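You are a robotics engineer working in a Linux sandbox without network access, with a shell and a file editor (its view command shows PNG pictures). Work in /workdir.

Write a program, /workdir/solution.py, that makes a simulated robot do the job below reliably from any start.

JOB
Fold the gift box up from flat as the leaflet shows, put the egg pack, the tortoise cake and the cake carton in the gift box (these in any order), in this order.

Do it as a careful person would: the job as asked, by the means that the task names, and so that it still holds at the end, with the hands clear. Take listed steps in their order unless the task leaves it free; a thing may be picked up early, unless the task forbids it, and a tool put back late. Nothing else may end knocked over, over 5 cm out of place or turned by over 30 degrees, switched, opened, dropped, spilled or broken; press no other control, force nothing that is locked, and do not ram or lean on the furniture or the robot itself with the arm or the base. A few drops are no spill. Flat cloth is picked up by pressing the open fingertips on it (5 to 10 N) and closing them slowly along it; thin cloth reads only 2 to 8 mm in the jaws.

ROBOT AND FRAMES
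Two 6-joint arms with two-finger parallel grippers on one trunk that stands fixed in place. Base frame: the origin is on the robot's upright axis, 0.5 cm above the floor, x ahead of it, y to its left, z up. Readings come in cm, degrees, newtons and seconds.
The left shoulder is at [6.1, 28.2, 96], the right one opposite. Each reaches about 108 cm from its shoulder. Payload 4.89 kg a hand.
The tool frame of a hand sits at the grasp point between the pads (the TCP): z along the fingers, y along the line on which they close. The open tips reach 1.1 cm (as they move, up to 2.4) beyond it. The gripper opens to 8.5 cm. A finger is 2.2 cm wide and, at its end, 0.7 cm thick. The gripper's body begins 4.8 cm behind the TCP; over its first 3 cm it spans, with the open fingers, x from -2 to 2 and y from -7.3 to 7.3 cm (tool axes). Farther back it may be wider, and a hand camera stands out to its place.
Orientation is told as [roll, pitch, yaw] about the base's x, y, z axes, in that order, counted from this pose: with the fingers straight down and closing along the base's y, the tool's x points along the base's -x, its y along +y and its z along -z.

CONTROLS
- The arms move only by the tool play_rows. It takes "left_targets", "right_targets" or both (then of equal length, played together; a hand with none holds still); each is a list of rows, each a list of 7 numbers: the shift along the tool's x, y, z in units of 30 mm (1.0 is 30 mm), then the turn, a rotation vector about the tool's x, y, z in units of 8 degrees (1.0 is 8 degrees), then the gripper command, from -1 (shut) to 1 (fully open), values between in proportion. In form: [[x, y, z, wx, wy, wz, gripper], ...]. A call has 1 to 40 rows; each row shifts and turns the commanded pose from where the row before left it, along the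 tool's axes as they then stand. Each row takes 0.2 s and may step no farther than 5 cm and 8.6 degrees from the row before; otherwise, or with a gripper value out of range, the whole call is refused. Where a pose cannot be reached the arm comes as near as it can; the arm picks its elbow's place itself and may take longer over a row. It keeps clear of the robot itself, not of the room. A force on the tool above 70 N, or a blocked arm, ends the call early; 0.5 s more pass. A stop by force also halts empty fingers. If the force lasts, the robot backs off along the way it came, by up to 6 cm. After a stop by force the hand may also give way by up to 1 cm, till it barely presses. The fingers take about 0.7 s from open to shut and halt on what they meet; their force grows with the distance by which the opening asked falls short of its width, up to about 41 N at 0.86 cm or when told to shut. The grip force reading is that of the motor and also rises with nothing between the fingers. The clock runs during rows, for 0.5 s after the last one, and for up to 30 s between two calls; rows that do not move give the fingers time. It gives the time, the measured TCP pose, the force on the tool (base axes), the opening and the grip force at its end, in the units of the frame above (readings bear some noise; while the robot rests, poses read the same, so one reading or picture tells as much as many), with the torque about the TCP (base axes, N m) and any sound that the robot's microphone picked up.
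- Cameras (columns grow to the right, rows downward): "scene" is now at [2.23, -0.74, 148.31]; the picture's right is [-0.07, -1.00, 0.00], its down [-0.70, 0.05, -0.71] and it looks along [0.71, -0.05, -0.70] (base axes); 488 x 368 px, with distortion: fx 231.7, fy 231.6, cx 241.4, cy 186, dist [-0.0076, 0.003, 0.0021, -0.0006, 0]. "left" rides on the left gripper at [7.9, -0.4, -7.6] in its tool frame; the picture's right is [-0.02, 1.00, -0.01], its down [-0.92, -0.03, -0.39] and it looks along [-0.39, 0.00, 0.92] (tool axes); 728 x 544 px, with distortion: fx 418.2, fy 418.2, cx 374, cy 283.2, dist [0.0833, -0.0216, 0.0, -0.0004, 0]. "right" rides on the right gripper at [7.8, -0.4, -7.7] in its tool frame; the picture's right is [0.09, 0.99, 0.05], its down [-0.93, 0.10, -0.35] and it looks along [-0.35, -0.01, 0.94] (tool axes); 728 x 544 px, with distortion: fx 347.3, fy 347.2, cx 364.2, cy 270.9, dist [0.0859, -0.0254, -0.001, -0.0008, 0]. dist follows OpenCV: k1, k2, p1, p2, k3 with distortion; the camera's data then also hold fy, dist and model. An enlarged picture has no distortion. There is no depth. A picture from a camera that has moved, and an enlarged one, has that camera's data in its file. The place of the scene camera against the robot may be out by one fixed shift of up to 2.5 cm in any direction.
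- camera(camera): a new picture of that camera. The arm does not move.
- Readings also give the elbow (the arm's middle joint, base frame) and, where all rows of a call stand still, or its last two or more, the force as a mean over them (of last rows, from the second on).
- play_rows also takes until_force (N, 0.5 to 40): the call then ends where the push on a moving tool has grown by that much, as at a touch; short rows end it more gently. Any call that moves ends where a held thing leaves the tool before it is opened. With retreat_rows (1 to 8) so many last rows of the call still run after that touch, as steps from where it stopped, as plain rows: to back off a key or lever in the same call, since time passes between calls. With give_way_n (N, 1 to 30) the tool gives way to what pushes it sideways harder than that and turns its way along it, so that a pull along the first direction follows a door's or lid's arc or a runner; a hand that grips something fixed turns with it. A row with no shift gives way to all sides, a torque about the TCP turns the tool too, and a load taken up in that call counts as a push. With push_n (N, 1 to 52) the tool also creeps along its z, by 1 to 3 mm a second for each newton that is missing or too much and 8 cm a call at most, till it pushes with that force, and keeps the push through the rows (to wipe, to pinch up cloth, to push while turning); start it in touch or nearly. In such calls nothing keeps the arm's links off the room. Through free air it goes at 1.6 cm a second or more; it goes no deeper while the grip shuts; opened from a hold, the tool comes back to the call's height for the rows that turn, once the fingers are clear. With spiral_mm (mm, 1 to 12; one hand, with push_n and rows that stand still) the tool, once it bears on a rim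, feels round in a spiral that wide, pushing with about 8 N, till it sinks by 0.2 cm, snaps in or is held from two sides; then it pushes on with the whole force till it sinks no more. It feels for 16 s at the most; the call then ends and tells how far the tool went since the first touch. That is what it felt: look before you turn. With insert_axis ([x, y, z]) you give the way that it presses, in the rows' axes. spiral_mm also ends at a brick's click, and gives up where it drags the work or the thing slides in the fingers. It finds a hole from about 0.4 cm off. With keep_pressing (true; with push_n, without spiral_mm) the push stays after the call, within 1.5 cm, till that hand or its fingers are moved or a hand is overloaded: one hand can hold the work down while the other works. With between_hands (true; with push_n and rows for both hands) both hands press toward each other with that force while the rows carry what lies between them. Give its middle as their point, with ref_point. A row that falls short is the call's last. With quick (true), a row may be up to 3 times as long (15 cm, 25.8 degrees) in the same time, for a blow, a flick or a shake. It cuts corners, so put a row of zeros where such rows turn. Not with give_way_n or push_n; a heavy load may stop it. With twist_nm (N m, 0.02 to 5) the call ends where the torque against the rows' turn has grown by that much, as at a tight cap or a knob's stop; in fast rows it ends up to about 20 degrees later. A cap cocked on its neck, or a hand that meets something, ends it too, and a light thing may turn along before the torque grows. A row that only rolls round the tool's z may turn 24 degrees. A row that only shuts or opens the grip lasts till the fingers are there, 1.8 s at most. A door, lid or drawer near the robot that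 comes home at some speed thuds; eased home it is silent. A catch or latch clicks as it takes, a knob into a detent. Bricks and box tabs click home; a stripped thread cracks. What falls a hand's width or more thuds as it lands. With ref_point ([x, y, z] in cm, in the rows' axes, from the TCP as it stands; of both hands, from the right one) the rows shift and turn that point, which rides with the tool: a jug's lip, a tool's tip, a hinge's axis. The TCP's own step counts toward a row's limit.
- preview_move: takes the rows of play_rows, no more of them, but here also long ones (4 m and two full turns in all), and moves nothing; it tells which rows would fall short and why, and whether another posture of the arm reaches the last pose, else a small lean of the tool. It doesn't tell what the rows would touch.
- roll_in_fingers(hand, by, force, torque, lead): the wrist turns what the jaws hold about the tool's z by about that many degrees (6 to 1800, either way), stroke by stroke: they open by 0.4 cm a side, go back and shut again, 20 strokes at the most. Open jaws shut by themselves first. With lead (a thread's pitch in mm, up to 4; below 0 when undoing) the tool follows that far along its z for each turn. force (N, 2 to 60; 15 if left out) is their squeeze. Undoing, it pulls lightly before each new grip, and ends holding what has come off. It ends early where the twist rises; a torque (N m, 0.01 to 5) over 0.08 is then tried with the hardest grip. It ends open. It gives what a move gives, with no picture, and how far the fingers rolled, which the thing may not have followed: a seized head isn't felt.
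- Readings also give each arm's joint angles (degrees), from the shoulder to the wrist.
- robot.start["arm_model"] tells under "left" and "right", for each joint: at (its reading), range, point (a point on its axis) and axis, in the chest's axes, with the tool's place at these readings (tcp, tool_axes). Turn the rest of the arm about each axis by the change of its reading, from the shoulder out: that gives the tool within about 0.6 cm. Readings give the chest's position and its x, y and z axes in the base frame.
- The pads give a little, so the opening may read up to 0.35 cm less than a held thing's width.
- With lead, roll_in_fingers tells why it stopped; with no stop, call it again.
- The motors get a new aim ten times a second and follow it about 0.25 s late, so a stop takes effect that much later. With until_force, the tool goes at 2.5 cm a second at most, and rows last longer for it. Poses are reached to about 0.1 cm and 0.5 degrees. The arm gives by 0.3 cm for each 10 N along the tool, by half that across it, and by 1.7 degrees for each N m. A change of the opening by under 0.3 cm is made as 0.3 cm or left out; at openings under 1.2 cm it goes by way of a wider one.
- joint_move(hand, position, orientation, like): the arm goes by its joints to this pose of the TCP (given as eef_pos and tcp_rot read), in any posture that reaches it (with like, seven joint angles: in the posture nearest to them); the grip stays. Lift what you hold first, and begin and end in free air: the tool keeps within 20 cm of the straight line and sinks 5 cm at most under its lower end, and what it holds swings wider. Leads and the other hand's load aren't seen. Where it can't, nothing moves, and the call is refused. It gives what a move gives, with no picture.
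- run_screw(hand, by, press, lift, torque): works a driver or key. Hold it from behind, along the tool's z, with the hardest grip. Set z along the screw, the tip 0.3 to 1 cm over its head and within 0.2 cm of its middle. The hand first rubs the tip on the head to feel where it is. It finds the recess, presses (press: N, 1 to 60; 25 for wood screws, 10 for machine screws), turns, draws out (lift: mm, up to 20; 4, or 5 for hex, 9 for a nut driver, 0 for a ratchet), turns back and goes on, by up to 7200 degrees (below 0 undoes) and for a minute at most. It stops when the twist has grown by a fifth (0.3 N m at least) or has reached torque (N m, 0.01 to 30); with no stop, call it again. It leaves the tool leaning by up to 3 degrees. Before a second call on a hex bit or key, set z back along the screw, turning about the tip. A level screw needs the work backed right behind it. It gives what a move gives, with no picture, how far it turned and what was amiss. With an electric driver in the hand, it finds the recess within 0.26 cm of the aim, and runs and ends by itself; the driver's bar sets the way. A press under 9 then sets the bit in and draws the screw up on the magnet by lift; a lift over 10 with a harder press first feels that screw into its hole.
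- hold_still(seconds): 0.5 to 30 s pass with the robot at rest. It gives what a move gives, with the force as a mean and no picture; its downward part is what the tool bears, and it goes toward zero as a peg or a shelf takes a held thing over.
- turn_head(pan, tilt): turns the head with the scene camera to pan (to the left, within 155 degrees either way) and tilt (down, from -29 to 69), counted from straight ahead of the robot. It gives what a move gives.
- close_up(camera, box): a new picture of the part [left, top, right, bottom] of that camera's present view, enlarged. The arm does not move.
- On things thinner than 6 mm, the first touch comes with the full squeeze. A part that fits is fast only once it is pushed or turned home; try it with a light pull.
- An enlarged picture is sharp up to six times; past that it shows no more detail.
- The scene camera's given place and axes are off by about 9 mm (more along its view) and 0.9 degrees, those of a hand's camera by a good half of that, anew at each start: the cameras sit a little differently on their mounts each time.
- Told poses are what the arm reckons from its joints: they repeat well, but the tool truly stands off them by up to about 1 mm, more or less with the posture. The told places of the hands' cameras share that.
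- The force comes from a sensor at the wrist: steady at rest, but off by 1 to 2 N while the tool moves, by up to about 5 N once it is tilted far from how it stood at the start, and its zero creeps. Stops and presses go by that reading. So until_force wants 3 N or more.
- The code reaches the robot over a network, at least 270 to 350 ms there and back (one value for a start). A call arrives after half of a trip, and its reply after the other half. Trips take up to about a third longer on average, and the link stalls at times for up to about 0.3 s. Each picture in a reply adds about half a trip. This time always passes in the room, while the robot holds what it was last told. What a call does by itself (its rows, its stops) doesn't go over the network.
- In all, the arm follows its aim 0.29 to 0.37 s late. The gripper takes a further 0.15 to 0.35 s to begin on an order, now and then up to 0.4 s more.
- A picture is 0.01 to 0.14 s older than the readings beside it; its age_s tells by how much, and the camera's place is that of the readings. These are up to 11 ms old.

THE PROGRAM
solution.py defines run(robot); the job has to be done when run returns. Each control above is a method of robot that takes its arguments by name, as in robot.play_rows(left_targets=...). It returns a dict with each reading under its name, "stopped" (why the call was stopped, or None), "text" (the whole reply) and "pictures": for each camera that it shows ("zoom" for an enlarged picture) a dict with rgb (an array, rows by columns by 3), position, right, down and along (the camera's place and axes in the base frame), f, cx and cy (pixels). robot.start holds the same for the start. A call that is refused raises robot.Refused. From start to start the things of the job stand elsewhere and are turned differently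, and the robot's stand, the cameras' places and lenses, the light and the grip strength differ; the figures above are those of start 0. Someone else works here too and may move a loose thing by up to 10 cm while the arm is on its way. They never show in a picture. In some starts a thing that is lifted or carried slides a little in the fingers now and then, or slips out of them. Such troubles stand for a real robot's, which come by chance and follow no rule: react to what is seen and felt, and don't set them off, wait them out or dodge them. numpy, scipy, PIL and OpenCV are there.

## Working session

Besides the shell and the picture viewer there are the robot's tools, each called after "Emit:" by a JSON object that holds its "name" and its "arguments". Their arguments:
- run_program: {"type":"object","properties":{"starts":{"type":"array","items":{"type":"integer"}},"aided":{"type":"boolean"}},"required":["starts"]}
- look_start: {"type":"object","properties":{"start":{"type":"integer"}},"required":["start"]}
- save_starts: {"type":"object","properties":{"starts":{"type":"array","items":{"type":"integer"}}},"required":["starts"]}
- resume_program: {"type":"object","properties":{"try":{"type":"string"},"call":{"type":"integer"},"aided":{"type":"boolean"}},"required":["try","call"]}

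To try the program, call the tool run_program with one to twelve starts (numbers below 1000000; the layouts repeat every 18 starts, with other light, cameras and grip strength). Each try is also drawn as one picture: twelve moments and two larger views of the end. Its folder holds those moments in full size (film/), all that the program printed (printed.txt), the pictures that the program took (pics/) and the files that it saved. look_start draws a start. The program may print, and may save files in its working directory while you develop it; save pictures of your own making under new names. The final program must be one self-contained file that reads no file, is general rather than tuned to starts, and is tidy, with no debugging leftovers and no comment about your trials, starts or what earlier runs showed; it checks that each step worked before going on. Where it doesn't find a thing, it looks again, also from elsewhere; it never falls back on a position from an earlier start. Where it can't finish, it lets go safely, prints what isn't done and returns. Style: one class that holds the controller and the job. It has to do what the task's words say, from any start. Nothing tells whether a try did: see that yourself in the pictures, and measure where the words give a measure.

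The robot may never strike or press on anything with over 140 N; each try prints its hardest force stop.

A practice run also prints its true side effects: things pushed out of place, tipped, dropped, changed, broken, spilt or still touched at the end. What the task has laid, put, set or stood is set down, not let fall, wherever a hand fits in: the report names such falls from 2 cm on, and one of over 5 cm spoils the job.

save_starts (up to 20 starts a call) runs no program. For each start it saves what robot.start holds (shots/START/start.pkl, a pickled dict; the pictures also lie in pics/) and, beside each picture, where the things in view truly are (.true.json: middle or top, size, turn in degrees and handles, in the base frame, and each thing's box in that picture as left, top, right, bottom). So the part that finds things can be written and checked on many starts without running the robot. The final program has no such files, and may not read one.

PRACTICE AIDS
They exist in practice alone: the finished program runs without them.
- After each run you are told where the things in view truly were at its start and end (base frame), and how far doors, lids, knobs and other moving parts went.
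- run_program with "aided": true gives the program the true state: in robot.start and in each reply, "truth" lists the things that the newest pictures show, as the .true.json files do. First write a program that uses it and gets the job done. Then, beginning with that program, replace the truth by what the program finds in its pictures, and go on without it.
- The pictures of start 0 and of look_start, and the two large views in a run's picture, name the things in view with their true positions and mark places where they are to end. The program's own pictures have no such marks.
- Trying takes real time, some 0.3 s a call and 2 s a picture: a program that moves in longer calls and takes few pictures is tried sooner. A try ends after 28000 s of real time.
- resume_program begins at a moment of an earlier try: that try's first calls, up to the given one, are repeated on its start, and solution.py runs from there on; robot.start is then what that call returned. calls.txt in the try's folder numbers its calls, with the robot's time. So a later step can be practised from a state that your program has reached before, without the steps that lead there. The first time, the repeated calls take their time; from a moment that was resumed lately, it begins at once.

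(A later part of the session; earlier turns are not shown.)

```bash
cd /workdir && sed -n 700,1060p solution.py
```

```text
            if (self.force(hand) - unloaded) @ out > 7:
                break
        radius = WALL - (self.fingertips(hand) - point) @ out - 0.05
        bend = point - out * (FINGER + radius)
        pivot = bend - out * (length - WALL)
        path = [(bend + ray(out, Z, a) * radius, min(a, 20)) for a in (2, 4, 7, 11, 15, 20, 25)]
        path += [(pivot + turn(np.cross(out, Z), a) @ (path[-1][0] - pivot), 20) for a in range(5, 26, 5)]
        self.move(hand, *[self.side_at(edge, tool(yaw, lean, out), out) for edge, lean in path], step=0.7)
        return np.linalg.norm(self.force(hand) - unloaded)

    def fold_wall(self, hand, wall):
        """Bends a long wall so far over that it springs back upright."""
        out, aside = Y * SIDE[wall], X * SIDE[hand] * 3.5
        crease, axes, over = out * WALL_Y + aside + Z * CARD / 2, tool(0, 10, out), 156

        def under_edge(angle):
            return self.side_at(crease + ray(out, Z, angle) * 5.2 - Z * 1.3, axes, out)

        def on_face(angle):
            return self.side_at(crease + ray(out, Z, angle) * 4 - ray(out, Z, angle + 90) * CARD / 2, axes, out)

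        for _ in range(10):
            self.pin(OTHER[hand], FIRM, -aside - out * 2.3, 32)
            if self.box[wall] < 60:
                if self.lift_edge(hand, out * WALL_Y - aside, WALL, out, 0) < 2.8:
                    continue
                beside = out * (WALL_Y + 6) + Z * 2.5
                self.move(hand, *[self.side_at(point, axes, out) for point in (
                    beside - aside, beside + aside, beside + aside - Z * 1.8)], step=2)
            else:
                self.travel(hand, *self.side_at(crease + out * 6 + Z, axes, out))
            self.move(hand, *map(under_edge, range(25, 81, 6)), *map(on_face, np.linspace(88, over, 9)))
            self.wait(CREASE_SECONDS)
            self.move(hand, *map(on_face, (140, 125, 110, 95, 75)))
            self.look_at_box(hand, [{wall: a} for a in range(120, -1, -4)])
            if 80 < self.box[wall] < 102:
                return
            over = min(over + 4, 164)
        raise RuntimeError(f'the {wall} wall does not stay upright')

    def fold_ears(self, hand):
        """Swings both ears of one end so far in that they spring back square to their walls."""
        along, axes = X * SIDE[hand], tool(0)

        def on_ear(wall, angle):
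            inward = -Y * SIDE[wall]
            behind = ray(along, inward, angle - 90)
            across, narrow = abs(behind[:2])
            finger = max(0.6 * across + 1.1 * narrow, 1.3 * across + 0.75 * narrow) + CARD / 2
            return along * EAR_X - inward * 6.4 + Z * 1.8 + ray(along, inward, angle) * 4.3 + behind * finger, axes, 0

        for _ in range(3):
            self.pin(OTHER[hand], LIGHT)
            for wall in WALLS:
                if self.box[hand, wall] < 60:
                    self.travel(hand, *on_ear(wall, -35), height=7.5)
                    self.move(hand, *[on_ear(wall, a) for a in np.linspace(-20, 146, 15)])
                    self.wait(CREASE_SECONDS)
                    self.move(hand, *[on_ear(wall, a) for a in (125, 105, 85, 65)])
            self.look_at_box(hand, *[[{(hand, wall): a} for a in (85, 0, -10, -20)] for wall in WALLS])
            if all(self.box[hand, wall] > 60 for wall in WALLS):
                return
        raise RuntimeError(f'the {hand} ears do not stay in')

    @staticmethod
    def under_flap(out, angle):
        """A point somewhat below the free edge of an end flap that stands at the angle."""
        return out * END_X + ray(out, Z, angle) * (FLAP - 0.05) - Z * 1.7

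    def raise_end(self, hand):
        """Lifts an end flap and stands its outer wall against the ears."""
        out, yaw = X * SIDE[hand], 90 * SIDE[hand]
        axes = tool(yaw, 15, out)
        for _ in range(6):
            self.pin(OTHER[hand], FIRM)
            if self.box[hand, 'outer'] < 10:
                for _ in range(2):  # the first lift curls the edge up for the second to get hold of
                    self.lift_edge(hand, out * END_X, FLAP, out, yaw)
                first = 45
            else:
                first = max(self.box[hand, 'outer'] - 6, 11)
                self.travel(hand, *self.side_at(self.under_flap(out, first) + out * 0.6, axes, out))
            self.move(hand, *[self.side_at(self.under_flap(out, a), axes, out) for a in np.linspace(first, 97, 12)])
            self.wait(2)
            self.move(hand, *[self.side_at(self.under_flap(out, a), axes, out) for a in (80, 65, 50, 38)])
            self.look_at_box(hand, [{(hand, 'outer'): outer, (hand, 'inner'): inner}
                                    for inner in (8, 22) for outer in range(72, -1, -3)])
            if self.box[hand, 'outer'] > 28:
                return
        raise RuntimeError(f'the {hand} end wall does not come up')

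    @staticmethod
    def astride(hand, inner, outer, height, lean=0):
        """The waypoint that has one finger inside and one outside an end wall, so far from the box's middle."""
        out = X * SIDE[hand]
        return out * (inner + outer) / 2 + Z * height, tool(0, lean, out), outer - inner

    def lock_end(self, hand):
        """Rolls the inner wall in over the ears and presses on the ridge until the tabs click."""
        ridge, clicks = X * SIDE[hand] * RIDGE_X + Z * OUTER, self.clicks
        rolled = {(hand, part): 90 for part in ('outer', 'ridge', 'inner', *WALLS)}
        sprung = [{(hand, 'outer'): outer, (hand, 'ridge'): top, (hand, 'inner'): inner}
                  for top, inner in ((55, 38), (0, 10)) for outer in range(66, 9, -3)]
        for attempt in range(6):
            self.pin(OTHER[hand], LIGHT)
            if self.roll_in(hand) and self.squeeze_end(hand):
                self.travel(hand, ridge + Z, tool(90 * SIDE[hand]), 0, height=7.5)
                self.touch(hand, ridge - Z * (0.5 + 0.15 * attempt), 6 + 4 * attempt)
            if self.clicks > clicks:
                self.box.update(rolled)
                return
            self.look_at_box(hand, [rolled, *sprung])
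        raise RuntimeError(f'the tabs of the {hand} end do not lock')

    def roll_in(self, hand):
        """One finger bends the inner wall down into the box while the other backs the outer wall."""
        if self.box[hand, 'ridge']:  # already curled: the outer finger dips to stand the wall up again
            over = [(15.5, 21.3, 5.8), (7.5, 13.3, 5.8)]
            down = [(7.3, 13.1, 4.7, 22), (6, 10, 4.95, 22), (6, 9.85, 4.5, 11)]
        else:
            arc = [(*self.under_flap(X, angle), min((angle - 28) / 6, 5.5)) for angle in range(28, 95, 6)]
            over = [(x + 1.3, x + 1.3 + opening, z) for x, _, z, opening in arc]
            over, down = over + [(8, 13.5, 8), (6.5, 12, 6.8), (6, 11.5, 5.6)], [(6, 11.3, 4.5)]
        down += [(6, 9.8, 4.2), (6.4, 9.8, 3.2), (7.4, 9.8, 2), (7.9, 9.75, 1.95)]
        over, down = ([self.astride(hand, *station) for station in path] for path in (over, down))
        self.travel(hand, *over[0])
        return self.move(hand, *over[1:], step=1.2) and self.move(hand, *down, step=0.4, until_force=15)

    def squeeze_end(self, hand):
        """Squeezes the two walls together; True if they then lie against each other."""
        def jaws(*stations):
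            for station in stations:
                self.move(hand, *[self.astride(hand, *station)] * 3, step=0.15)

        shut, apart = (RIDGE_X, RIDGE_X), (RIDGE_X - 0.8, RIDGE_X + 0.8)
        for _ in range(4):
            # Rising helps the tabs along the floor.
            jaws((8.2, 9.7, 2.2), (8.5, 9.7, 2.3), (8.5, 9.7, 2.65), (8.85, 9.7, 2.65), (8.85, 9.7, 3), (*shut, 3))
            if 0.3 < self.reading[hand + '_grip_width'] < 0.85:
                # Each release is a chance for the tabs to sink into their slots.
                jaws((*apart, 2.6), (*apart, 2.1), (*shut, 2.05), (*apart, 1.7), (*shut, 1.65), (*apart, 1.4))
                return True
            jaws((7.9, 9.75, 2.8), (7.9, 9.75, 1.9))
        return False

    # ------------------------------------------------------------------ packing

    def pack_sweets(self):
        """Puts the carton and the eggs at the two ends of the box and the cake between them."""
        hand = next((hand for hand in HANDS if self.look_around(hand, 'cake carton') or self.sweets), None)
        if hand is None:
            raise RuntimeError('the sweets were not found')
        near = X * SIDE[hand]
        far_end = [(-near * 4 + Z, tool(0)), (-near * 4 + Z * 9, tool(0))]
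        if self.spare_reach(hand, far_end) < 0:
            way = max(range(9), key=lambda way: min(self.spare_reach(hand, far_end, near * way), 2))
            self.slide_box(near * way)
        self.pack(hand, 'cake carton', -near * ROOM_X)
        self.pack(hand, 'egg pack', near * ROOM_X)
        self.pack(hand, 'tortoise cake', self.make_room(hand))

    def pack(self, hand, name, goal):
        """Takes one sweet to its place in the box, as often as it takes to see it there."""
        placed = False
        for _ in range(10):
            if not self.locate(hand, name):
                return
            if placed and self.in_box(name):
                self.to_do.remove(name)
                return
            placed = self.hover(hand, name) and self.pick(hand, name) and self.place(hand, name, goal)
            if placed and name != 'tortoise cake':
                self.push_to_end(hand, name, np.sign(goal))

    def foot(self, name):
        """The point of the table under a sweet, in the box frame."""
        return self.to_box(place_of(self.sweets[name])) * [1, 1, 0]

    def expect(self, name, foot):
        self.sweets[name].update(zip('xy', self.to_base(foot)))

    @property
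    def packed(self):
        return [name for name in SWEETS if name not in self.to_do]

    def width(self, name):
        return SWEETS[name]['width'] * self.sweets[name]['scale']

    def in_box(self, name):
        return name in self.sweets and (abs(self.foot(name)[:2]) < [ROOM_X - 1.7, WALL_Y - 1.7]).all()

    def spot(self, name, view, around, span):
        """Looks for a sweet in a picture and notes its pose. Only a narrow search goes into the box."""
        avoid = [(self.to_base(X * x), 8) for x in (-5, 0, 5) if span > ROOM_X]
        if name == 'tortoise cake' and 'egg pack' in self.sweets:
            avoid.append((place_of(self.sweets['egg pack']), 4))
        pose = dict(zip('xyz', self.to_base(around + Z * TRAY_FLOOR)), yaw=0, scale=1)
        turns = range(0, SWEETS[name]['symmetry'], 6)
        pose, score = self.search(name, pose, view, span, turns=turns, scales=(0.93, 1, 1.07), avoid=avoid)
        if name == 'cake carton':
            pose, score = self.search(name, pose, view, 1, turns=range(-5, 6), scales=np.arange(0.86, 1.15, 0.02))
            found = score > 0.82
        else:
            pose, support = self.fit(name, pose, [view], {**PLANAR, 'scale': 0.1}, (0.8, 0.8, 0.45, 0.25))
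            found = score > (1 if span > ROOM_X else 0.5) and support > 0.7 and 0.85 < pose['scale'] < 1.15
        if not found or any(np.linalg.norm((place_of(pose) - place)[:2]) < radius for place, radius in avoid):
            return False
        self.sweets[name] = pose
        return True

    def look_around(self, hand, name):
        """Searches the table on the hand's side of the box, then the box, until the sweet is in view."""
        places = [(self.to_box(self.home) + [SIDE[hand] * x, y, 0], 20)
                  for x, y in ((34, 1), (34, 12), (34, -12), (20, 0), (34, 22), (48, 2))]
        if name in self.sweets:
            places.insert(0, (self.foot(name), 20))
        self.go_to_see(OTHER[hand], *self.lookout(OTHER[hand]))
        for place, span in places + [(0 * X, 8)]:
            self.go_to_see(hand, place + Z * 20, tool(0))
            view = self.picture(hand)
            if name in [other for other in self.to_do if self.spot(other, view, place, span)]:
                return True
        return False

    def look_at_sweet(self, hand, name):
        """Looks from close above where a sweet is expected. Gives how far off it is, or None."""
        expected = self.foot(name)
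        for height, axes in ((10, self.grip_axes(hand, name)), (17, tool(0))):
            self.go_to_see(hand, expected + Z * height, axes)
            if self.spot(name, self.picture(hand), expected, 4):
                return np.linalg.norm(self.foot(name) - expected)
        return None

    def locate(self, hand, name):
        """Looks until two pictures agree on where the sweet is; False if it is nowhere."""
        for _ in range(4):
            off = self.look_at_sweet(hand, name) if name in self.sweets else None
            if off is None and not self.look_around(hand, name):
                return False
            if off is not None and off < 1:
                break
        return True

    def grip_axes(self, hand, name):
        """Fingers across the sweet, with the camera toward the front and away from the box."""
        if name == 'tortoise cake':
            return tool(90 * SIDE[hand])
        middle = 45 * SIDE[hand]
        return tool((self.sweets[name]['yaw'] - self.box['yaw'] - middle) % 180 - 90 + middle)

    def hover(self, hand, name):
        """Lowers the open fingers to just above a sweet and looks again; False if it has been moved."""
        foot, axes, opening = self.foot(name), self.grip_axes(hand, name), self.width(name) + 1.3
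        self.travel(hand, foot + Z * 7.5, axes, opening, height=0)
        self.move(hand, (foot + Z * SWEETS[name]['hover'], axes, opening), until_force=4)
        seen = self.spot(name, self.picture(hand), foot, 2) or self.locate(hand, name)
        return seen and np.linalg.norm(self.foot(name) - foot) < 1

    def pick(self, hand, name):
        """Takes a sweet from above with a measured squeeze; True if it is held."""
        sweet = SWEETS[name]
        foot, axes, width = self.foot(name), self.grip_axes(hand, name), self.width(name)
        self.travel(hand, foot + Z * self.fingertips(hand)[2], axes, width + 1.3, height=0)
        free = self.move(hand, (foot + Z * (sweet['take'] + 1.2), axes, width + 1.3), until_force=4)
        if not free or self.touch(hand, foot + Z * sweet['take']):
            self.rise(hand, self.fingertips(hand)[2] + 0.2)
        if self.fingertips(hand)[2] < max(sweet['take'], 0.3) + 1:
            for squeeze in np.arange(0.45, 1.3, 0.1):
                self.set_opening(hand, width + 0.4)
                self.set_opening(hand, width - squeeze)
                if self.reading[hand + '_grasp_force'] > sweet['force']:
                    self.carrying = hand, name
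                    return True
        self.release(hand, name)
        return False

    def carry(self, hand, name, point, axes):
        """Takes the held sweet high over the point."""
        here, old_axes, opening = self.waypoint(hand)
        height = CARRY + SWEETS[name]['leave']
        return self.move_held(hand, name, (at_height(here, height), old_axes, opening),
                              (at_height(point, height), axes, opening), step=2)

    def move_held(self, hand, name, *waypoints, **options):
        """Moves with a sweet. False, and the place noted, if it has slipped out."""
        if self.carrying and not self.move(hand, *waypoints, **options):
            slack = self.reading[hand + '_grasp_force'] < SWEETS[name]['force'] / 2
            if slack and 'left the tool' in self.reading['stopped']:
                self.carrying = None
                self.expect(name, self.fingertips(hand))
        return bool(self.carrying)

    def set_down(self, hand, name, point, axes):
        """Lowers the held sweet until the fingertips are at the point; False if it is lost or blocked."""
        if not (self.carry(hand, name, point, axes)
                and self.move_held(hand, name, (point, axes, self.opening[hand]), until_force=4)):
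            return False
        miss = self.fingertips(hand) - point
        return np.linalg.norm(miss[:2]) < 0.8 and miss[2] < 1.6

    def release(self, hand, name):
        self.set_opening(hand, self.width(name) + 0.9)
        self.carrying = None
        self.rise(hand, 9)

    def put_back(self, hand, name):
        self.set_down(hand, name, self.foot(name) + Z * SWEETS[name]['take'], self.grip_axes(hand, name))
        self.release(hand, name)

    def place(self, hand, name, goal):
        """Sets the held sweet down as near to the goal as leaves room for a finger; True if it got there."""
        farthest = ROOM_X - 2.8 - self.width(name) / 2
        spot = np.clip(goal, -farthest, farthest)
        axes = self.grip_axes(hand, name) if name == 'tortoise cake' else tool(0)
        self.carry(hand, name, spot if self.in_box(name) else X * SIDE[hand] * 16, axes)
        self.look_at_box(OTHER[hand])
        for _ in range(2):
            down = self.set_down(hand, name, spot + Z * SWEETS[name]['leave'], axes)
            if self.carrying and self.look_at_box(OTHER[hand], visible=0.75) < 1.2 and down:
                self.release(hand, name)
                self.expect(name, spot)
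                self.sweets[name]['yaw'] = self.box['yaw'] + 90
                return True
        self.put_back(hand, name)
        return False

    def push_to_end(self, hand, name, end):
        """Slides a sweet up to the end wall, where there was no room for a finger."""
        axes, foot, half = tool(90 * SIDE[hand]), self.foot(name), self.width(name) / 2
        behind, way = foot - end * (half + FINGER) + Z * 0.6, end * (ROOM_X - 0.15 - half - foot @ end)
        self.travel(hand, behind - end * 0.7 + Z * 6.5, axes, 2, height=9)
        if self.move(hand, (behind - end * 0.7, axes, 2), until_force=5):
            self.move(hand, (behind + way, axes, 2), step=0.4, until_force=8)
            self.move(hand, (self.waypoint(hand)[0] - end * 0.8, axes, 2))
            self.expect(name, foot + way)
        self.rise(hand, 9)

    def make_room(self, hand):
        """Gives the middle of the gap between the packed sweets, after spreading the fingers in a narrow one."""
        for _ in range(3):
            self.look_at_box(OTHER[hand])
            sides = [-ROOM_X, ROOM_X]
            for name in self.packed:
                self.look_at_sweet(hand, name)
                x = self.foot(name)[0]
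                sides[int(x > 0)] = x - np.sign(x) * self.width(name) / 2
            middle, room = X * np.mean(sides), 2 * ROOM_X - sum(map(self.width, self.packed))
            if np.ptp(sides) > min(room - 0.9, 6.9):
                break
            self.travel(hand, middle + Z * 7, tool(0), 0, height=9)
            self.move(hand, (middle + Z, tool(0), 0), until_force=5)
            if self.fingertips(hand)[2] < 2.4:
                self.set_opening(hand, room - 0.6 - 2 * FINGER_DEPTH)
                self.set_opening(hand, 2)
            self.rise(hand, 9)
        return middle


def run(robot):
    GiftBoxJob(robot).run()
```

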